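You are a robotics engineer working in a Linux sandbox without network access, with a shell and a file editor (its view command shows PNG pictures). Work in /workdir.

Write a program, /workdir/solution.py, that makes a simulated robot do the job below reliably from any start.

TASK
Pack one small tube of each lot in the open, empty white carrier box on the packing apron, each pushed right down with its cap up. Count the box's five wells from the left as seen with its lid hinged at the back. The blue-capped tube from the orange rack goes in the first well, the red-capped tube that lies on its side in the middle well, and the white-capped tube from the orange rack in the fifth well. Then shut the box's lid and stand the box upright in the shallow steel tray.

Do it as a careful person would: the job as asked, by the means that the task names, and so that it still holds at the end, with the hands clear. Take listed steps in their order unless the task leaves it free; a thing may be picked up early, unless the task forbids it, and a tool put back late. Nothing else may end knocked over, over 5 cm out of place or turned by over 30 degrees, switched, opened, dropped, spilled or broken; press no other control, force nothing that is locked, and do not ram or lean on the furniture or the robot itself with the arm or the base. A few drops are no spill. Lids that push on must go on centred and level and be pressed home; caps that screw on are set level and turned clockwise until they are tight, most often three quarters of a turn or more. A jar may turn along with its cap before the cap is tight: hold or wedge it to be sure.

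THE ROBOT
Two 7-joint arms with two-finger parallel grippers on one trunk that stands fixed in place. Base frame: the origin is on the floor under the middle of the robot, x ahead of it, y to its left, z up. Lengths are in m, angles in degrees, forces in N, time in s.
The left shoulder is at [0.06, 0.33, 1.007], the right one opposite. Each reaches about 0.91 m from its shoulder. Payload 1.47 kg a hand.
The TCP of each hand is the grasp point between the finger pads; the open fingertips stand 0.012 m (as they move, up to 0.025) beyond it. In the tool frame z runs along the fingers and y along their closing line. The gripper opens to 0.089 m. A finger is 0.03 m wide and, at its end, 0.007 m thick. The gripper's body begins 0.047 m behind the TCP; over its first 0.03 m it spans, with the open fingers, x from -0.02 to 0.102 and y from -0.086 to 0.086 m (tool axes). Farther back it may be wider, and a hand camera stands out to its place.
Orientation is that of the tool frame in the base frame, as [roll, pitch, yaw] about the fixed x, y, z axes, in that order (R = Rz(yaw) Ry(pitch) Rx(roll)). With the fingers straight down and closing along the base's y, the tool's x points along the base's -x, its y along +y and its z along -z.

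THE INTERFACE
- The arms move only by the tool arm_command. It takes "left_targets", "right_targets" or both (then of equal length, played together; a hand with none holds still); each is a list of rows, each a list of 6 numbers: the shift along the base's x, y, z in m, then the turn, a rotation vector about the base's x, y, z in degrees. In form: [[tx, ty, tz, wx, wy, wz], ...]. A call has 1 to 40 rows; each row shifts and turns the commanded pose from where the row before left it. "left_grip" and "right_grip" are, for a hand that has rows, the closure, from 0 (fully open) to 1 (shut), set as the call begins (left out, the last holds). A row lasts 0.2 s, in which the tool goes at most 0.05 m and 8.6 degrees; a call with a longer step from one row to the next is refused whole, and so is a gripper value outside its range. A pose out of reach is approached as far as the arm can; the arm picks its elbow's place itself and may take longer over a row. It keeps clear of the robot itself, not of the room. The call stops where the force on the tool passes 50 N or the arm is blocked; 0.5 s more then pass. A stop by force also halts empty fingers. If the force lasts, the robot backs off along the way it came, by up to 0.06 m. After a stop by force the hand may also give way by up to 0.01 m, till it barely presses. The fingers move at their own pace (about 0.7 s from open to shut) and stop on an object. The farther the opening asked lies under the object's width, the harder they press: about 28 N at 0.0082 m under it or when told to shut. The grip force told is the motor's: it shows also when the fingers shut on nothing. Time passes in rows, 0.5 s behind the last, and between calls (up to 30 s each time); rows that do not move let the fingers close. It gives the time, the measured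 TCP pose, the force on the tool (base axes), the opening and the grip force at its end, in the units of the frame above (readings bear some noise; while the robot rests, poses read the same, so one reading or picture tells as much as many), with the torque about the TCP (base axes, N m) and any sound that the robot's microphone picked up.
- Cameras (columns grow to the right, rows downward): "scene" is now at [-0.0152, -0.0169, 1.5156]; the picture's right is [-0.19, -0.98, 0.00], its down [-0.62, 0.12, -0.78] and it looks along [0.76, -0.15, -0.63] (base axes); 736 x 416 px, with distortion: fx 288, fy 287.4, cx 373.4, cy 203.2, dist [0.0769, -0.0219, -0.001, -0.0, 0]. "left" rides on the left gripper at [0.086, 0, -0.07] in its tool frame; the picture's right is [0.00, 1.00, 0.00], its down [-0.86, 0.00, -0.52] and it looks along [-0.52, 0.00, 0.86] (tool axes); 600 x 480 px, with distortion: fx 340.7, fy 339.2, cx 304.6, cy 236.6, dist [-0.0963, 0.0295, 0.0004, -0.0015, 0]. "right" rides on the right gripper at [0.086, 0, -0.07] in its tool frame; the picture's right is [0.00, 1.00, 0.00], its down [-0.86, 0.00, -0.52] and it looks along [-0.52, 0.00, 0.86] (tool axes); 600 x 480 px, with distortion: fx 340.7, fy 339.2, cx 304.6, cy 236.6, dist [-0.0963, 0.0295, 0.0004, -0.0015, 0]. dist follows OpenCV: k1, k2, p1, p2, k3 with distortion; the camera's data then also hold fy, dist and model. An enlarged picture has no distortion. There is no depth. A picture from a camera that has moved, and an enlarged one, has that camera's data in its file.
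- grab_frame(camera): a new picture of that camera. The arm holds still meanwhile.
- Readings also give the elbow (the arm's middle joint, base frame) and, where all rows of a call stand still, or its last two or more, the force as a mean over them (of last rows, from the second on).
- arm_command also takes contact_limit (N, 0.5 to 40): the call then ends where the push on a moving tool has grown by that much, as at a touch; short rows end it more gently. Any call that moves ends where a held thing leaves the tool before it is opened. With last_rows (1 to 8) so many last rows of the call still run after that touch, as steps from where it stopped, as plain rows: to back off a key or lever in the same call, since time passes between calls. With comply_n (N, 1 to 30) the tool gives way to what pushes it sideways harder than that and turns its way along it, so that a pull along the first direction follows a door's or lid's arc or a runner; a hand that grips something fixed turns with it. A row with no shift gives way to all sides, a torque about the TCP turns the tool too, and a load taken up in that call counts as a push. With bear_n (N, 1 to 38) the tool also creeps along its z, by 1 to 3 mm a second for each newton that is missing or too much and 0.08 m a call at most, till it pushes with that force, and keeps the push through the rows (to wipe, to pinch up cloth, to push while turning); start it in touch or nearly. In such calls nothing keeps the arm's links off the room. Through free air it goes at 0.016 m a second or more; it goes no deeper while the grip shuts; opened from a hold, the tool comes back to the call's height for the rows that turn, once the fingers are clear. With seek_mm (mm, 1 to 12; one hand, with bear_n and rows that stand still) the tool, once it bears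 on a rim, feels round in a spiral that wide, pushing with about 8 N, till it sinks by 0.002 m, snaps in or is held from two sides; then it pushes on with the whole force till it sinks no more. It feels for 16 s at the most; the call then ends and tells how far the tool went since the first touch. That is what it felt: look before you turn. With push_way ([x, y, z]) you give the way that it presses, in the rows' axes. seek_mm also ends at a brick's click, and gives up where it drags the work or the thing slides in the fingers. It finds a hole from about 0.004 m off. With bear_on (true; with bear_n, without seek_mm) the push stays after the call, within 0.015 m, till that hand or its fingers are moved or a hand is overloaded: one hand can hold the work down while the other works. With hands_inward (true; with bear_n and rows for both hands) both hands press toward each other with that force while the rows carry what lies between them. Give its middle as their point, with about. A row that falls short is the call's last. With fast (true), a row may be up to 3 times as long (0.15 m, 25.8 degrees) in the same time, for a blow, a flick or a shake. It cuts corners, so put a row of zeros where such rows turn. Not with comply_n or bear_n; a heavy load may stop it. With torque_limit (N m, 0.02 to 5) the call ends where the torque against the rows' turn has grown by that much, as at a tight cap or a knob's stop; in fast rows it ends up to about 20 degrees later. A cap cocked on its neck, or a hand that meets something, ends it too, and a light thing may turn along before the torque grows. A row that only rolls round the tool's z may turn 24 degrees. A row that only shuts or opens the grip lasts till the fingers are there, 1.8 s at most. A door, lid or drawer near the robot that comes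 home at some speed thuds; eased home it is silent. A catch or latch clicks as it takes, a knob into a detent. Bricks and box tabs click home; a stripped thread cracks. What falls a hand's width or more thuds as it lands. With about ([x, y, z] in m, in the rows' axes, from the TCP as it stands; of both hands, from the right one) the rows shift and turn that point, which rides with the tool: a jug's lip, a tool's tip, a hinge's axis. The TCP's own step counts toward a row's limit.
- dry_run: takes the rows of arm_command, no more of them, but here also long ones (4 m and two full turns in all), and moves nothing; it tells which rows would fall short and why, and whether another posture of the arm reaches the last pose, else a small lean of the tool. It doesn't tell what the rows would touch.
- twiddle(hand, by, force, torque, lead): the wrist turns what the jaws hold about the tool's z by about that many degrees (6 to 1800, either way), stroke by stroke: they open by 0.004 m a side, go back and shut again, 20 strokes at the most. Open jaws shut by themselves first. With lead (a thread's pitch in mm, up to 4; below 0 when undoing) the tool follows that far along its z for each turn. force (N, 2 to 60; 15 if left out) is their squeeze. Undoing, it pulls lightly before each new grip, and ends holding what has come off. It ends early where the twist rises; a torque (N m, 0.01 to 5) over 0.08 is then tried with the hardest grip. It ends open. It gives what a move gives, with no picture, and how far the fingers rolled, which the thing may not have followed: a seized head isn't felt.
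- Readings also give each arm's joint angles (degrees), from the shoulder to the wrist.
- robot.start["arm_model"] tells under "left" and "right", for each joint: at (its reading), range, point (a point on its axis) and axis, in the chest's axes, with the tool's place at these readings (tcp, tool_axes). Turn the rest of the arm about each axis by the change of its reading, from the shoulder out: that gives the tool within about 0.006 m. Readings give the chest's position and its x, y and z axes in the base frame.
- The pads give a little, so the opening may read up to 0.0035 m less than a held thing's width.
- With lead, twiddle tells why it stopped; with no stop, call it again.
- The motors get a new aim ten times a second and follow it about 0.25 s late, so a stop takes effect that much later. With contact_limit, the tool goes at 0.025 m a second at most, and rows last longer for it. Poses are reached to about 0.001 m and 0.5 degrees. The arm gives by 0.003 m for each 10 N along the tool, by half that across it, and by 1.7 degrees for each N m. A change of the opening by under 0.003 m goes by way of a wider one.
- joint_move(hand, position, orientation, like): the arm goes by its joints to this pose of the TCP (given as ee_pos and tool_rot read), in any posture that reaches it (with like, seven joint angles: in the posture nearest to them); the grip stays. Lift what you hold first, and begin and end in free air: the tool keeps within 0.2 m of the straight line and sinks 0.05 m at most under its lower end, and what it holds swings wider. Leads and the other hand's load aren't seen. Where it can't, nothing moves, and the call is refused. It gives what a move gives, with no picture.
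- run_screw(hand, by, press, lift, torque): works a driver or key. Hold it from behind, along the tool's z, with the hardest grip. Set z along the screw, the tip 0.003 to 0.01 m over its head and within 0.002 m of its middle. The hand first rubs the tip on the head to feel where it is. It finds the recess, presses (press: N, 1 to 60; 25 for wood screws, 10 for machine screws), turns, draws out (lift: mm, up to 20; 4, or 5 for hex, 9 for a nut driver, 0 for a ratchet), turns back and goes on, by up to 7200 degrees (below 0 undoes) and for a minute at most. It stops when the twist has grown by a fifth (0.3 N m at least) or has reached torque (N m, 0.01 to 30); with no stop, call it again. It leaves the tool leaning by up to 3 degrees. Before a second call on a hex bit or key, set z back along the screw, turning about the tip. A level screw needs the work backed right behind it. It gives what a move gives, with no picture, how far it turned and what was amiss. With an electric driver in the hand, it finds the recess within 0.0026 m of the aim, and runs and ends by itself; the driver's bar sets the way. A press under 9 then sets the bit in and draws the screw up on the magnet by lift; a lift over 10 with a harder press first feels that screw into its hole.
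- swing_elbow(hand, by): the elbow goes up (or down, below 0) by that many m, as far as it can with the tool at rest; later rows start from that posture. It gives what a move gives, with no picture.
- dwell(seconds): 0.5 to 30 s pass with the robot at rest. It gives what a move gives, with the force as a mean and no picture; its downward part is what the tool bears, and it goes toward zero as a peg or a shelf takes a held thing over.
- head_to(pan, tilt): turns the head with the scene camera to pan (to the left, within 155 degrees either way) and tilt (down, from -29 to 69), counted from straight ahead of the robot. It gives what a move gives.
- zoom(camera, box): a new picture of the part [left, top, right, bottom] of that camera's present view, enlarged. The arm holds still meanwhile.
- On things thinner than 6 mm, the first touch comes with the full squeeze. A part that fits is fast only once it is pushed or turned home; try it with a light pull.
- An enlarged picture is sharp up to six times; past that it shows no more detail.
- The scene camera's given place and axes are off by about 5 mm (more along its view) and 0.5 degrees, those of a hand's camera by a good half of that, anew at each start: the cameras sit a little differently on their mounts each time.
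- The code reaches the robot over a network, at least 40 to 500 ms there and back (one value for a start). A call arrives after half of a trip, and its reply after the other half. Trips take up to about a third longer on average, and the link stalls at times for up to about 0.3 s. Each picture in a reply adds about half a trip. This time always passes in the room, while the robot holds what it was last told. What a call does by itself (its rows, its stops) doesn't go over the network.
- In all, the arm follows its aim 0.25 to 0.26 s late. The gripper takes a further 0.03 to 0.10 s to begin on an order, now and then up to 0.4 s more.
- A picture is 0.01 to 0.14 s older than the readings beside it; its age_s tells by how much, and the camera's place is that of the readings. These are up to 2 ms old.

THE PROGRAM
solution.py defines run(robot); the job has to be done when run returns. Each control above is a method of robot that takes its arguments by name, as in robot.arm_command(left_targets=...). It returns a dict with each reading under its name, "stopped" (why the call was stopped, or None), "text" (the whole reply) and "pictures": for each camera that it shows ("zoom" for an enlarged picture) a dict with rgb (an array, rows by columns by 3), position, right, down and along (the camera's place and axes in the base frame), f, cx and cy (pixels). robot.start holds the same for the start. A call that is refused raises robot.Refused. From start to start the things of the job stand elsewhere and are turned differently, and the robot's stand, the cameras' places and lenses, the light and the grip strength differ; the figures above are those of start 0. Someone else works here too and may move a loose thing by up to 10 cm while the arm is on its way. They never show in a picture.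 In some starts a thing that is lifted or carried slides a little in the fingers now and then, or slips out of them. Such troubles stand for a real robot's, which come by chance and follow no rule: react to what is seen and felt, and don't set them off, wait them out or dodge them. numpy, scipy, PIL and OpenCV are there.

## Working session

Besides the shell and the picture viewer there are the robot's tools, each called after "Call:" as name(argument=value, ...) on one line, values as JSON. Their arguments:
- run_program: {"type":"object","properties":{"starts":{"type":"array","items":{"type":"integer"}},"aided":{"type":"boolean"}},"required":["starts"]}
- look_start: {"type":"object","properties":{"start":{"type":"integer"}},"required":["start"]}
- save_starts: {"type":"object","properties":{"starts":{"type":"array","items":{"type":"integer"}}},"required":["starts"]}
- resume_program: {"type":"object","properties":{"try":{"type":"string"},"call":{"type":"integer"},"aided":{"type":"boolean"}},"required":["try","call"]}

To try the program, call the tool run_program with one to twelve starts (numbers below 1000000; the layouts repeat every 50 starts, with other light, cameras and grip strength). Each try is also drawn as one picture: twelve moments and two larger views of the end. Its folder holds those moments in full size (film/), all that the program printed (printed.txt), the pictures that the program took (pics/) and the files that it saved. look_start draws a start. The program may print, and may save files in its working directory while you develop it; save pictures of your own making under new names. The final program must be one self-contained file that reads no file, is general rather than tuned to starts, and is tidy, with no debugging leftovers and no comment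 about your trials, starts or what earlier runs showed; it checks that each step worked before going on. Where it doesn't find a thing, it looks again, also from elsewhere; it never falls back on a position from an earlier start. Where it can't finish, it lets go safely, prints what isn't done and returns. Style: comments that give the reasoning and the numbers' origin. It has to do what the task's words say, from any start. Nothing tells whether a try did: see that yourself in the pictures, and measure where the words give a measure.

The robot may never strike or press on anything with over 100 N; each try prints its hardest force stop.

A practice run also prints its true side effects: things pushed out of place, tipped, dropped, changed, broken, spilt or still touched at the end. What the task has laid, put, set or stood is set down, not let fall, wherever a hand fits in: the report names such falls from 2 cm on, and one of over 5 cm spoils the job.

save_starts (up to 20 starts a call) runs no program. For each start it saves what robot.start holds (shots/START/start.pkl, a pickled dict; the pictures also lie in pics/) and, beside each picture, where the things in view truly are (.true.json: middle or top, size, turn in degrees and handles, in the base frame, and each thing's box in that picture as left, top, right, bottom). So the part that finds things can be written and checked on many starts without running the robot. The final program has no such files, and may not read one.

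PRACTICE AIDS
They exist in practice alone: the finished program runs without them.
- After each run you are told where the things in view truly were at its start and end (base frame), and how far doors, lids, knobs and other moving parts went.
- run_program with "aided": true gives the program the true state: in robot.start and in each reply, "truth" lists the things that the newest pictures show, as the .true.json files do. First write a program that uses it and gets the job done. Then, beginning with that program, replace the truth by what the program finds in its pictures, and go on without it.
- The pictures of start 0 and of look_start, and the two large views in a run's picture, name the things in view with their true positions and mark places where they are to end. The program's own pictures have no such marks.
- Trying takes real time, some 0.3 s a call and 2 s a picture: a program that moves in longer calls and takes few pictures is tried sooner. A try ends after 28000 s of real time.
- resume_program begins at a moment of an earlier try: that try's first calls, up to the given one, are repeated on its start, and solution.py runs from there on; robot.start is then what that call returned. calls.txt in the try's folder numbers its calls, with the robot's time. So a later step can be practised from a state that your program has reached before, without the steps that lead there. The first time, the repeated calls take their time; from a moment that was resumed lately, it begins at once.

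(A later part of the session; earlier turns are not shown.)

```bash
cd /workdir; cat src/a_motion.py src/b_picture.py
```

```text
"""Pack three tubes into the carrier box, shut its lid and stand it in the steel tray.

The two hand cameras find things by fitting their outlines to the edges in the pictures. The box
is first turned so that its lid leans away from the robot, in the reach of both hands. One hand
then brings each tube while the other watches its lower end and afterwards presses it down. Each
step is checked by sight or touch. If a check fails, the hands put down what they hold, look over
the whole apron again and go on from what they see.

Lengths are in m and angles in degrees, in the base frame unless a comment says otherwise.
"""
import copy
from collections import namedtuple
from functools import lru_cache
from itertools import islice

import cv2
import numpy as np
from scipy.optimize import least_squares
from scipy.sparse import coo_matrix
from scipy.sparse.csgraph import dijkstra
from scipy.spatial.transform import Rotation

# The well for each cap colour, in the order in which the task names them.
WELLS = {"blue": 1, "red": 3, "white": 5}

UP = np.array([0.0, 0.0, 1.0])
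BENCH = 0.82  # the table's nominal height; the cameras measure the true one

# From the robot's description: the gripper's opening, the hand camera's place and view in the
# tool frame, and the shoulders.
OPEN = 0.089
TCP = np.zeros(3)
CAMERA = np.array([0.0863, 0.0, -0.07])
SIGHT = np.array([-0.5168, 0.0, 0.856])
CAMERA_AXES = np.column_stack([[0, 1, 0], np.cross(SIGHT, [0, 1, 0]), SIGHT])
SHOULDER = {"left": np.array([0.06, 0.33, 1.007]), "right": np.array([0.06, -0.33, 1.007])}

# A joint that is this far from its limits leaves room for the small moves of a step.
EASY = 28


class Trouble(Exception):
    """A step did not work out; the job has to be taken up again from a fresh look."""


# ------------------------------------------------------------------------------------ geometry

def wrap(angle):
    return (angle + 180.0) % 360.0 - 180.0


def heading(yaw):
    return np.array([np.cos(np.radians(yaw)), np.sin(np.radians(yaw)), 0.0])


def bearing(v):
    return np.degrees(np.arctan2(v[..., 1], v[..., 0]))


def turned(yaw):
    return np.column_stack([heading(yaw), heading(yaw + 90), UP])


def unit(v):
    return v / np.linalg.norm(v, axis=-1, keepdims=True)


def lattice(*ranges, step):
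    """Points that fill the (low, high) ranges, ends included, at most step apart."""
    ticks = [np.linspace(a, b, int(np.ceil(abs(b - a) / step)) + 1) for a, b in ranges]
    return np.stack(np.meshgrid(*ticks, indexing="ij"), -1).reshape(-1, len(ranges))


def tool_axes(yaw, lean, roll=180.0):
    return Rotation.from_euler("xyz", [roll, -lean, yaw], degrees=True).as_matrix()


def tip_corner(width):
    """The corner of the fingertips that is lowest when the hand leans, in the tool frame.

    The 0.03 m wide fingers swing on links, so their tips stand 0.012 m beyond the TCP when open
    and up to 0.025 m on the way; a link of 0.055 m gives both figures.
    """
    return np.array([-0.015, 0.0, np.sqrt(0.055 ** 2 - (width / 2 - 0.009) ** 2) - 0.030])


def hand_parts(width):
    """Points that fill the hand's convex parts, in the tool frame (from the robot's description)."""
    half, tip = width / 2, tip_corner(width)[2]
    parts = [((-0.014, 0.014), (half, half + 0.007), (tip - 0.006, tip - 0.001)),  # fingertip
             ((-0.015, 0.015), (half, half + 0.0125), (-0.02, tip - 0.006)),       # finger
             ((-0.02, 0.02), (half, half + 0.03), (-0.047, -0.02)),                # its links
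             ((-0.02, 0.02), (0.0, half + 0.042), (-0.077, -0.047)),               # body
             ((0.02, 0.102), (0.0, 0.035), (-0.077, -0.047)),                      # camera
             ((-0.038, 0.1), (0.0, 0.06), (-0.17, -0.09)),                         # flange
             ((-0.045, 0.045), (0.0, 0.045), (-0.29, -0.17))]                      # wrist
    return [lattice(*part, step=0.022) * [1, side, 1] for part in parts for side in (1, -1)]


@lru_cache(maxsize=32)
def hand_shape(width):
    return np.vstack(hand_parts(width))


class Pose:
    """A pose of the tool with a level closing line, which puts a point of the tool frame at a place.

    The fingers point down at lean 0; with more lean they point ever more along the heading yaw.
    """

    def __init__(self, at, yaw, lean, point=TCP):
        self.yaw, self.lean = float(yaw), float(lean)
        self.axes = tool_axes(yaw, lean)
        self.tcp = np.asarray(at, float) - self.axes @ np.asarray(point, float)

    def moved(self, by):
        return Pose(self.tcp + by, self.yaw, self.lean)

    def place(self, point):
        return self.tcp + np.asarray(point) @ self.axes.T


def viewpoint(target, yaw, lean, distance):
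    """The pose from which the hand camera looks at target; it looks straight down at lean 31."""
    return Pose(target, yaw, lean, CAMERA + SIGHT * distance)


class Grasp(namedtuple("Grasp", "pose width thickness way", defaults=[UP])):
    """Where the tool takes a thing, how wide the fingers come, how thick it is, and the way back out."""

    def off(self, back, up=0.0):
        return self.pose.moved(self.way * back + UP * up)

    def shape(self):
        """The room that the hand needs as it closes in."""
        return np.vstack([self.off(back).place(hand_shape(self.width)) for back in (0.0, 0.03)])


class Block:
    """An upright cuboid, given by the middle of its underside."""

    def __init__(self, foot, yaw, size):
        self.foot, self.axes, self.size = foot, turned(yaw), np.array(size)

    def shape(self):
        ranges = zip(self.size * [-0.5, -0.5, 0], self.size * [0.5, 0.5, 1])
        return self.foot + lattice(*ranges, step=0.02) @ self.axes.T

    def gap(self, points):
        outside = np.abs((points - self.foot) @ self.axes) - self.size * [0.5, 0.5, 1.0]
        return np.linalg.norm(np.maximum(outside, 0), axis=-1)


def clearance(points, blocks):
    """The least distance between a cloud of points (or each of many clouds) and the blocks."""
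    return np.min([block.gap(points).min(-1, initial=1.0) for block in blocks], axis=0, initial=1.0)


# ------------------------------------------------------------------------------------ the arms

class Link:
    """Passes calls to the robot and keeps the newest readings."""

    def __init__(self, robot):
        self.robot, self.reply, self.at_rest = robot, robot.start, True

    def call(self, control, **arguments):
        try:
            reply = getattr(self.robot, control)(**arguments)
        except self.robot.Refused as refusal:
            raise Trouble(f"{control} was refused: {refusal}") from None
        if "left_ee_pos" in reply:
            self.reply, self.at_rest = reply, control == "dwell"
        return reply


class Arm:
    """An arm's joints, by the robot's own model.

    The robot follows rows with the least motion of its joints. Doing the same here foretells them
    to a degree or two, and so shows whether rows would wind the arm up against a limit.
    """

    def __init__(self, model, chest):
        self.at, self.range = np.array(model["at"]), np.array(model["range"])
        self.points, self.hinges = np.add(model["point"], chest), unit(np.array(model["axis"]))
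        self.tcp, self.axes = np.add(model["tcp"], chest), np.transpose(model["tool_axes"])
        # The elbow is to stay about as high as the shoulder or higher, and is straight at 25.
        self.range[1], self.range[3, 0] = (-105, 105), 25

    def forward(self, joints):
        """The tool's place and axes, and the Jacobian, in which a radian of turn counts as 0.3 m."""
        turn, shift, points, hinges = np.eye(3), np.zeros(3), [], []
        turns = Rotation.from_rotvec(self.hinges * (joints - self.at)[:, None], degrees=True).as_matrix()
        for point, hinge, own in zip(self.points, self.hinges, turns):
            points.append(turn @ point + shift)
            hinges.append(turn @ hinge)
            turn, shift = turn @ own, shift + turn @ (point - own @ point)
        tcp = turn @ self.tcp + shift
        return tcp, turn @ self.axes, np.hstack([np.cross(hinges, tcp - points), np.multiply(hinges, 0.3)]).T

    def follow(self, joints, tcp, axes):
        """The joints that damped least squares lead to from these, or None if the tool falls short."""
        for _ in range(25):
            at, now, jacobian = self.forward(joints)
            miss = np.r_[tcp - at, 0.3 * Rotation.from_matrix(axes @ now.T).as_rotvec()]
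            if np.linalg.norm(miss) < 0.001:
                return joints
            change = np.degrees(jacobian.T @ np.linalg.solve(jacobian @ jacobian.T + 1e-4 * np.eye(6), miss))
            joints = joints + change / max(1, np.abs(change).max() / 15)
        return None

    def ease(self, joints, way):
        """How many degrees the joints have to spare along a way, counted up to EASY.

        A joint that whirls round by 60 in one row is passing a singularity, and has none.
        """
        least = EASY
        for tcp, axes in way:
            before, joints = joints, self.follow(joints, tcp, axes)
            if joints is None:
                return -np.inf
            least = min(least, *(joints - self.range[:, 0]), *(self.range[:, 1] - joints), *(60 - np.abs(joints - before)))
        return least


class Hand:
    """One arm with its gripper and camera."""

    def __init__(self, link, name):
        self.link, self.name = link, name
        self.arm = Arm(link.reply["arm_model"][name], link.reply["chest position"])
        self.side = 1 if name == "left" else -1
        self.lens = link.reply["pictures"][name]
        # How the camera truly sits on its mount: a shift and a rotation vector in its own axes.
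        self.mount, self.calibrated = np.zeros(6), False
        self.offsets = []   # the camera's told place less the one that the TCP's reading gives
        self.steel = None   # the apron's colour in this camera, which serves as its white balance
        self.holds = None   # the opening at which the fingers took hold of something

    def reading(self, key):
        return self.link.reply[f"{self.name}_{key}"]

    @property
    def tcp(self):
        return np.array(self.reading("ee_pos"), float)

    @property
    def axes(self):
        return Rotation.from_euler("xyz", self.reading("tool_rot"), degrees=True).as_matrix()

    @property
    def pose(self):
        _, pitch, yaw = self.reading("tool_rot")
        return Pose(self.tcp, yaw, -pitch)

    @property
    def opening(self):
        return self.reading("opening")

    def place(self, point):
        return self.tcp + np.asarray(point) @ self.axes.T

    def radial(self, at):
        """The bearing of a place from this arm's shoulder."""
        return bearing(at - SHOULDER[self.name])

    def twist(self, pose):
        """The heading relative to the arm: about the last joint's angle, which ends at 175."""
        return wrap(pose.yaw - self.radial(pose.tcp))

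    def swing(self, start, end):
        """The turn between two poses, taken the way round that does not cross that joint's end."""
        return self.twist(end) - self.twist(start) + wrap(self.radial(end.tcp) - self.radial(start.tcp))

    def slack(self, tcp, axes):
        """How much reach is left at a pose.

        By the arm's model the wrist's centre lies 0.247 m behind the TCP and 0.076 m off the
        tool's axis, and can be up to 0.648 m from the shoulder.
        """
        arm = tcp - 0.247 * axes[:, 2] - SHOULDER[self.name]
        along = arm @ axes[:, 2]
        across = np.linalg.norm(arm - along[..., None] * axes[:, 2], axis=-1) - 0.076
        return 0.648 - np.hypot(along, across)

    def reaches(self, *poses):
        # The margins are twice the arm model's error, and a sixth of a right angle.
        return all(self.slack(p.tcp, p.axes) > 0.012 and abs(self.twist(p)) < 162 for p in poses)

    def send(self, rows, width=None, touch=None):
        """Play rows; tells whether they ended at a touch of that many N."""
        for k in range(0, len(rows), 40):
            call = {f"{self.name}_targets": np.array(rows[k:k + 40], float).tolist()}
            if width is not None:
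                call[f"{self.name}_grip"] = float(np.clip(1 - width / OPEN, 0, 1))
            if touch is not None:
                call["contact_limit"] = touch
            stop = self.link.call("arm_command", **call)["stopped"] or ""
            # The pads give by 0.0035 m at most, so fingers that close farther are empty.
            if self.holds is not None and ("left the tool" in stop or self.opening < self.holds - 0.0045):
                self.holds = None
                raise Trouble(f"the {self.name} hand lost what it held")
            if stop and (touch is None or "as was asked" not in stop):
                raise Trouble(f"the {self.name} arm was stopped: {stop}")
            if stop:
                return True
        return False

    def grip(self, thickness, squeeze):
        self.send([np.zeros(6)], max(0.0, thickness - squeeze))
        if not thickness - 0.004 < self.opening < thickness + 0.002:
            raise Trouble(f"the {self.name} fingers stopped at {self.opening:.4f} m, not {thickness} m")
        self.holds = self.opening

    def release(self, width):
        self.holds = None
        self.send([np.zeros(6)], width)

    def shift(self, by, step=0.01, touch=None):
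        n = max(1, int(np.ceil(np.linalg.norm(by) / step)))
        return self.send([np.r_[by, 0, 0, 0] / n] * n, touch=touch)

    def way(self, start, poses, step=0.035, turn=8.0, point=TCP, roll=0.0):
        """The tool's place and axes for each row, with a point of it going in straight lines.

        A row goes at most step and turn, within the interface's 0.05 m and 8.6 degrees.
        """
        for end in poses:
            swing, tilt, a, b = self.swing(start, end), end.lean - start.lean, start.place(point), end.place(point)
            length, angle = np.linalg.norm(b - a), np.hypot(swing, tilt) + abs(roll)
            sweep = length + np.radians(angle) * np.linalg.norm(point)
            n = max(1, int(np.ceil(max(length / step, angle / turn, sweep / 0.04))))
            for s in np.arange(1, n + 1) / n:
                axes = tool_axes(start.yaw + s * swing, start.lean + s * tilt, 180 + (1 - s) * roll)
                tcp = a + s * (b - a) - axes @ point
                if s < 1:
                    # Half way through a turn the wrist may be out of reach; bend the way inward.
                    tcp = tcp + heading(self.radial(tcp)) * min(0.0, self.slack(tcp, axes) - 0.008)
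                yield tcp, axes
            start, roll = end, 0.0

    def go(self, *poses, width=None, touch=None, **manner):
        """Move through the poses; tells whether it ended at a touch."""
        roll = wrap(self.reading("tool_rot")[0] - 180)
        way = [(self.tcp, self.axes), *self.way(self.pose, poses, roll=roll, **manner)]
        rows = [np.r_[b - a, Rotation.from_matrix(new @ old.T).as_rotvec(degrees=True)]
< truncated lines 348-428 >
..., int((high[k] - a[k]) / cell) + 1) for k in (0, 1))
    places = np.full((len(turns), len(levels), len(xs), len(ys), 3), table)
    places[..., 0], places[..., 1] = xs[:, None], ys

    # A cell's toll grows with its height, its nearness to things and to the table's edge, and
    # over things, into which the load could fall. A toll of 1000 bars the cell.
    above = clearance(places[0, 0, :, :, None], blocks) < 0.01
    shape = np.vstack([load, hand_shape(hand.opening)])
    toll = np.zeros(places.shape[:-1])
    for i, (yaw, lean) in enumerate(turns):
        axes = tool_axes(yaw, lean)
        offsets = (shape - point) @ axes.T
        for j, level in enumerate(levels):
            at = places[i, j]
            at[..., 2] += max(level - offsets[:len(load), 2].min(), 0.008 - offsets[:, 2].min())
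            gap = clearance(at[:, :, None] + offsets[at[0, 0, 2] + offsets[:, 2] < table + 0.1], blocks)
            tcp = at - axes @ point
            strained = (hand.slack(tcp, axes) < 0.012) | (np.abs(wrap(yaw - hand.radial(tcp))) > 166)
            toll[i, j] = (1 + 4 * j + 6 * np.clip(1 - gap / 0.02, 0, 1) + 5 * above
                          + 20 * np.clip(1 - (at[..., 0] - edge) / 0.14, 0, None) ** 2
                          + 1000 * (strained | (gap < 0.005)))

    index = np.arange(toll.size).reshape(toll.shape)
    moves = [(i, 0, k, m) for i in (0, 1) for k in (-1, 0, 1) for m in (-1, 0, 1) if i or k or m]
    links = []
    for move in moves + [(0, 1, 0, 0), (0, -1, 0, 0)]:
        here = tuple(slice(max(0, -d), n - max(0, d)) for d, n in zip(move, toll.shape))
        there = tuple(slice(max(0, d), n - max(0, -d)) for d, n in zip(move, toll.shape))
        cost = (toll[here] + toll[there]) * np.linalg.norm(move)
        links.append([cost.ravel(), index[here].ravel(), index[there].ravel()])
    cost, tail, head = (np.concatenate(column) for column in zip(*links))
    graph = coo_matrix((cost, (tail, head)), (toll.size, toll.size)).tocsr()
    first, last = (index[i].ravel()[np.linalg.norm(places[i] - p, axis=-1).argmin()] for i, p in ((0, a), (-1, b)))
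    _, before = dijkstra(graph, indices=first, return_predecessors=True)
    way = [last]
    while way[-1] != first:
        way.append(before[way[-1]])
    if (toll.ravel()[way[1:-1]] > 1000).any():
        raise Trouble("there is no clear way to carry it")
    nodes = [np.unravel_index(node, toll.shape) for node in reversed(way[1:])]
    return [Pose(places[node], *turns[node[0]], point) for node in nodes] + [goal]


# ------------------------------------------------------------------------------------ pictures

# Weights on the logarithms of red, green and blue that make each colour stand out from steel.
# White shows best in the blue channel, which is dark in the orange rack.
TINTS = {"red": (1, -0.5, -0.5), "blue": (-0.5, -0.5, 1), "white": (0, 0, 1), "orange": (0.3, 0.7, -1)}


def through_lens(lens, p):
    """The pixels, as complex numbers column + i row, of points in the camera's axes."""
    # Far outside the view the distortion's polynomial would fold points back in.
    x, y = (np.clip(p[..., k] / np.maximum(p[..., 2], 1e-3), -1.6, 1.6) for k in (0, 1))
    if np.any(lens.get("dist", 0)):
        k1, k2, p1, p2, k3 = lens["dist"]
        r = x * x + y * y
        radial = 1 + r * (k1 + r * (k2 + r * k3))
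        x, y = (x * radial + 2 * p1 * x * y + p2 * (r + 2 * x * x),
                y * radial + p1 * (r + 2 * y * y) + 2 * p2 * x * y)
    return x * lens["f"] + lens["cx"] + 1j * (y * lens.get("fy", lens["f"]) + lens["cy"])


class Picture:
    """A hand camera's picture, with the camera's place and the parts that the hands hide."""

    def __init__(self, data, hand, hands):
        self.lens, self.hand = data, hand
        # In logarithms a step means the same in any light; the 12 keeps down the grain in the dark.
        self.colours = np.log(np.asarray(data["rgb"], np.float32) + 12)
        self.light = np.log(np.mean(data["rgb"], -1, dtype=np.float32) + 12)
        # The hands move by the TCP's readings, so the camera's place is made to agree with them.
        self.given_at = data["position"] - np.median(hand.offsets, axis=0)
        self.given_axes = Rotation.from_matrix(np.column_stack([data["right"], data["down"], data["along"]])).as_matrix()
        self.clear = np.ones(self.light.shape, np.float32)
        for other in hands:
            for part in hand_parts(other.opening):
                self.hide(other.place(part), 0.002)

    def tinted(self, tint):
        other = copy.copy(self)
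        other.light = self.colours @ np.float32(TINTS[tint])
        return other

    def without(self, blocks):
        other = copy.copy(self)
        other.clear = self.clear.copy()
        for block in blocks:
            other.hide(block.shape(), 0.003)
        return other

    def frame(self, mount=None):
        mount = self.hand.mount if mount is None else mount
        return self.given_at + self.given_axes @ mount[:3], self.given_axes @ cv2.Rodrigues(mount[3:])[0]

    @property
    def eye(self):
        return self.frame()[0]

    def scale(self, points):
        """Pixels to the metre at these points."""
        return self.lens["f"] / ((points - self.given_at) @ self.given_axes[:, 2])

    def project(self, points, mount=None):
        at, axes = self.frame(mount)
        return through_lens(self.lens, (points - at) @ axes)

    def normals(self, points, tangents):
        """The pixels of points on an outline, and the directions across the outline there."""
        pixels = self.project(points)
        along = self.project(points + 0.001 * tangents) - pixels
        return pixels, 1j * along / (np.abs(along) + 1e-9)

    def read(self, image, points):
        return sample(image, self.project(points)[:, None])[:, 0]

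    def shows(self, points):
        return self.read(self.clear, points) > 0.99

    def colour(self, points):
        """The colour at these points, relative to the apron's."""
        return np.median(self.read(self.colours, points), axis=0) - self.hand.steel

    def hide(self, points, margin):
        # Parts beside or behind the lens cannot be projected and are not in view.
        scale = self.scale(points)
        if (scale > 0).all() and scale.max() < self.lens["f"] / 0.025:
            pixels = self.project(points)
            hull = cv2.convexHull(np.column_stack([pixels.real, pixels.imag]).astype(np.int32))
            cv2.fillConvexPoly(self.clear, hull, 0)
            cv2.polylines(self.clear, [hull], True, 0, int(2 * margin * scale.mean()) + 1)


def sample(image, pixels):
    """The image's values at an array of pixels, in parts, as remap takes under 32768 rows."""
    rows = pixels.reshape(-1, pixels.shape[-1]).astype(np.complex64)
    parts = [cv2.remap(image, np.ascontiguousarray(part.real), np.ascontiguousarray(part.imag), cv2.INTER_LINEAR)
             for part in np.array_split(rows, len(rows) // 30000 + 1)]
    return np.concatenate(parts).reshape(pixels.shape + image.shape[2:])


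def blurred(image, sigma):
    return cv2.GaussianBlur(image, (0, 0), float(sigma))


def steps(image, sigma):
    """The gradient as complex numbers, times sigma sqrt(2 pi), so that an edge reads as its height."""
    down, right = np.gradient(blurred(image, sigma))
    return (right + 1j * down).astype(np.complex64) * np.float32(2.5 * sigma)


def planes(field):
    return np.dstack([field.real, field.imag]).astype(np.float32)


# ------------------------------------------------------------------------------------ outlines
# An outline has a row for each of its points: the place, the tangent, and a sign that is 1 where
# the picture is brighter to the right of the tangent, -1 where it is darker, and 0 where either
# may be. A pose of an outline is x, y, z and yaw.

def line(a, b, count, sign=0):
    a, b = np.array(a, float), np.array(b, float)
    points = a + (np.arange(count)[:, None] + 0.5) / count * (b - a)
    return np.column_stack([points, np.tile(np.r_[unit(b - a), sign], (count, 1))])


def rectangle(length, width, height, corner=0.0, sign=0):
    a, b = length / 2, width / 2
    half = np.vstack([line((corner - a, -b, height), (a - corner, -b, height), 16, sign),
                      line((a, corner - b, height), (a, b - corner, height), 12, sign)])
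    return np.vstack([half, half * [-1, -1, 1, -1, -1, 1, 1]])


def arc(centre, outward, radius, eye):
    """The half of a bright cylinder's end that belongs to its silhouette."""
    sight = centre - eye
    side = unit(np.cross(outward, sight) + 1e-9)
    bulge = np.cross(outward, side) * np.copysign(1, outward @ sight)
    angles = (np.arange(14)[:, None] + 0.5) / 14 * np.pi
    return np.column_stack([centre + radius * (np.sin(angles) * bulge + np.cos(angles) * side),
                            np.cos(angles) * bulge - np.sin(angles) * side, np.ones(14)])


def flanks(a, b, radius, eye):
    """The two straight sides of a bright cylinder's silhouette."""
    side = radius * unit(np.cross(b - a, a - eye) + 1e-9)
    return np.vstack([line(a + side, b + side, 8, 1), line(b - side, a - side, 8, 1)])


def cylinder(a, b, radius, eye):
    return np.vstack([arc(a, unit(a - b), radius, eye), arc(b, unit(b - a), radius, eye), flanks(a, b, radius, eye)])


def placed(edges, poses):
    """An outline's points and tangents at one pose or many."""
    poses = np.asarray(poses, float)[..., None, :]
    turn = np.exp(1j * np.radians(poses[..., 3]))
    point, tangent = ((edges[:, k] + 1j * edges[:, k + 1]) * turn for k in (0, 3))
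    flat = np.zeros(point.shape)
    return (np.stack([point.real, point.imag, edges[:, 2] + flat], -1) + poses[..., :3],
            np.stack([tangent.real, tangent.imag, edges[:, 5] + flat], -1))


def agreement(picture, edges, poses, play):
    """For each pose, from -1 to 1, how well the outline runs along the picture's edges, within play."""
    faint = 0.08  # steps well over this, a few times the grain, all count alike
    scale = np.median(picture.scale(poses[:, :3] + edges[0, 2] * UP))
    spread, fine = max(0.8, 0.7 * play * scale), max(0.8, 0.0004 * scale)
    wide, sharp = steps(picture.light, spread), steps(picture.light, fine)
    signed = planes(wide / np.hypot(np.abs(wide), 2 * faint) * picture.clear)
    # Squaring doubles the gradient's angle, so the two sides of a thin line add up when blurred.
    unsigned = blurred(planes(sharp ** 2 / (np.abs(sharp) ** 2 + faint ** 2) * picture.clear), spread)
    fields = np.dstack([signed, np.tanh(unsigned * np.hypot(1, 0.7 * spread / fine))]).astype(np.float32)
    scores = []
    for part in np.array_split(poses, len(poses) // 4000 + 1):
        pixels, normals = picture.normals(*placed(edges, part))
        found = sample(fields, pixels).view(np.complex64)
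        scores.append(np.where(edges[:, 6] == 0, (found[..., 1] * normals.conj() ** 2).real,
                               (found[..., 0] * normals.conj()).real * edges[:, 6]).mean(-1))
    return np.concatenate(scores)


def search(sights, places, yaw, span, play, finest=0.0006):
    """Poses and their scores, best first, for outlines in pictures (sights are pairs of the two).

    All places are tried with all turns within span of yaw; then the best poses are tried again
    on ever finer grids.
    """
    # This turn, for each metre of play, moves the outline's far end by 1.5 times the play.
    turn = np.degrees(1.5 / max(np.linalg.norm(edges[:, :2], axis=1).max() for _, edges in sights))
    yaws = yaw + lattice((-span, span), step=turn * play)
    poses = np.column_stack([np.repeat(places, len(yaws), 0), np.tile(yaws, (len(places), 1))])
    scores = np.mean([agreement(picture, edges[::2], poses, play) for picture, edges in sights], axis=0)
    while play > finest:
        play /= 2
        nearby = lattice((-1, 1), (-1, 1), (0, 0), (-1, 1) if span else (0, 0), step=1) * [1, 1, 0, 0.7 * turn] * play
        poses = (poses[np.argsort(scores)[-150:], None] + nearby).reshape(-1, 4)
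        scores = np.mean([agreement(picture, edges, poses, play) for picture, edges in sights], axis=0)
    return poses[np.argsort(-scores)], -np.sort(-scores)


def matches(picture, edges, pose, reach):
    """The points of an outline that have an edge of the picture within reach, and where it lies."""
    points, tangents = placed(edges, pose)
    pixels, normals = picture.normals(points, tangents)
    scale = picture.scale(points)
    field = planes(steps(picture.light, max(0.8, 0.00025 * np.median(scale))))
    ticks = np.linspace(-1, 1, 41)
    ladder = pixels[:, None] + (normals * np.maximum(reach * scale, 1.5))[:, None] * ticks
    # Three ladders side by side even out the grain.
    across = np.mean([sample(field, ladder + (1j * normals * scale * side)[:, None]).view(np.complex64)[..., 0]
                      for side in (-0.0006, 0, 0.0006)], axis=0) * normals.conj()[:, None]
    rise = np.where(edges[:, 6:] == 0, np.abs(across.real), edges[:, 6:] * across.real)
    before, here, after = rise[:, :-2], rise[:, 1:-1], rise[:, 2:]
    # An edge is a step of 5 % or more that runs the outline's way; nearer ones are preferred.
    peaks = (here > before) & (here >= after) & (here > 0.05) & (here > 1.5 * np.abs(across.imag[:, 1:-1]))
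    best = np.arange(len(edges)), (peaks * here * (1.2 - ticks[1:-1] ** 2)).argmax(1)
    between = 0.5 * (before[best] - after[best]) / np.minimum(before[best] - 2 * here[best] + after[best], -1e-9)
    found = ladder[:, 1:-1][best] + (ladder[:, 1] - ladder[:, 0]) * np.clip(between, -1, 1)
    seen = peaks[best] & (sample(picture.clear, found[None])[0] > 0.99)
    return picture, edges[seen], found[seen], (normals * scale)[seen]


def robust(misses, slack, soft):
    """The change, expected within slack, that makes the misses least; those over soft count little."""
    def residuals(change):
        errors = misses(change * slack) / soft
        return np.r_[np.sign(errors) * np.sqrt(np.log1p(errors ** 2)), change]

    return least_squares(residuals, np.zeros(len(slack)), max_nfev=40).x * slack


def fit(sights, guess, slack):
    """The pose that lays outlines best on the edges, and the share of their points that lie on one."""
    pose = guess = np.array(guess, float)
    for reach in (0.0015, 0.0007):
        pairs = [matches(picture, edges, pose, reach) for picture, edges in sights]

        def misses(change):
            return np.concatenate([((picture.project(placed(edges, guess + change)[0]) - found) / normals).real
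                                   for picture, edges, found, normals in pairs])

        pose = guess + robust(misses, np.array(slack), max(0.0002, 0.2 * reach))
    # Points that a hand hides are excused, but only up to three in ten.
    shown = np.concatenate([picture.shows(placed(edges, pose)[0]) for picture, edges in sights])
    return pose, np.sum(np.abs(misses(pose - guess)) < 0.6 * reach) / max(shown.sum(), 0.7 * len(shown))
```

```bash
cd /workdir; sed -n 345,432p src/a_motion.py
```

```text
        roll = wrap(self.reading("tool_rot")[0] - 180)
        way = [(self.tcp, self.axes), *self.way(self.pose, poses, roll=roll, **manner)]
        rows = [np.r_[b - a, Rotation.from_matrix(new @ old.T).as_rotvec(degrees=True)]
                for (a, old), (b, new) in zip(way, way[1:])]
        touched = self.send(rows, width, touch)
        if not touched and np.linalg.norm(self.tcp - poses[-1].tcp) > 0.015:
            raise Trouble(f"the {self.name} hand did not get where it was sent")
        return touched

    def settle(self, pose, point=TCP):
        """Bring a point of the tool to its place as exactly as the arm can (about 0.001 m)."""
        for _ in range(4):
            miss = pose.place(point) - self.place(point)
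            turn = Rotation.from_matrix(pose.axes @ self.axes.T).as_rotvec()
            if np.linalg.norm(turn) < np.radians(0.8):
                turn = np.zeros(3)
                if np.linalg.norm(miss) < 0.0008:
                    return
            # The arm is still closing in on its last aim, so the whole miss would overshoot.
            self.send([0.7 * np.r_[miss - np.cross(turn, self.axes @ point), np.degrees(turn)]])

    def ease(self, *poses, **manner):
        return self.arm.ease(np.array(self.reading("joint angles")), self.way(self.pose, poses, **manner))

    def posture(self, pose, *then):
        """The most ease with which rows can go on from a pose, and the joints at the pose that give it.

        The postures tried have the elbow on top or swung to either side, and the wrist bent either way.
        """
        way, best = [(pose.tcp, pose.axes), *self.way(pose, then)], (-np.inf, None)
        for swung, wrist in ((0, 0), (60, 0), (-60, 0), (0, 90), (0, -90), (60, -90), (-60, 90)):
            guess = np.array([-self.side * self.radial(pose.tcp) - 0.7 * swung, 30, swung, 110,
                              wrist - 0.5 * swung, 40, self.side * self.twist(pose) - wrist])
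            joints = self.arm.follow(guess, *way[0])
            if joints is not None and best[0] < EASY:
                best = max(best, (self.arm.ease(joints, way), joints), key=lambda option: option[0])
        return best

    def swing_to(self, pose, *then):
        """Go by the joints to a pose, in a posture that suits the poses after it."""
        _, joints = self.posture(pose, *then)
        like = {} if joints is None else {"like": joints.tolist()}
        try:
            self.link.call("joint_move", hand=self.name, position=pose.tcp.tolist(),
                           orientation=[180.0, -pose.lean, float(wrap(pose.yaw))], **like)
        except Trouble:
            self.go(pose)  # where it finds no way by the joints, the straight one may still do

    def over(self, pose):
        """A place for changing the posture near a pose: a move by the joints may sink by 0.05 m."""
        return pose.moved(UP * 0.08 - heading(self.radial(pose.tcp)) * 0.04)

    def fly(self, *poses, then=(), width=OPEN):
        """Move the empty hand through free air, so that it can go on through the poses that come then."""
        ease, over = self.ease(*poses, *then), self.over(poses[0])
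        if ease < EASY - 8 and self.posture(over, *poses, *then)[0] > ease + 5:
            self.shift(UP * max(0.0, over.tcp[2] - self.tcp[2]), 0.03)
            self.swing_to(over, *poses, *then)
        self.go(*poses, width=width)

    def park(self):
        """Go up and to this hand's own side, out of the other's way and view."""
        rest = Pose([0.50, self.side * 0.46, BENCH + 0.23], 0, 35)
        if np.linalg.norm(self.tcp - rest.tcp) > 0.01:
            # A move by the joints may sink by 0.05, and the open lid is 0.075 high.
            if self.tcp[2] < BENCH + 0.17:
                self.shift(UP * (BENCH + 0.17 - self.tcp[2]), 0.03)
            self.swing_to(rest)


def route(hand, start, goal, load, levels, blocks, table, edge):
    """Poses that carry a load (points in the tool frame) to the goal, as low as the way allows.

    What slips from a low carry falls only a little and stays on the apron. This is a shortest
    path over cells of place, level (the load's height over the table) and stage of the turn.
    """
    point, cell = load.mean(0), 0.018
    a, b = start.place(point), goal.place(point)
    swing, tilt = hand.swing(start, goal), goal.lean - start.lean
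    stages = np.linspace(0, 1, int(np.hypot(swing, tilt) / 13) + 2)
    turns = [(start.yaw + s * swing, start.lean + s * tilt) for s in stages]
    # There is room for a detour to the sides and the front, but little toward the machine.
    low, high = np.minimum(a, b) - 0.16, np.maximum(a, b) + [0.06, 0.16, 0]
    xs, ys = (a[k] + cell * np.arange(int((low[k] - a[k]) / cell), int((high[k] - a[k]) / cell) + 1) for k in (0, 1))
    places = np.full((len(turns), len(levels), len(xs), len(ys), 3), table)
    places[..., 0], places[..., 1] = xs[:, None], ys

    # A cell's toll grows with its height, its nearness to things and to the table's edge, and
```

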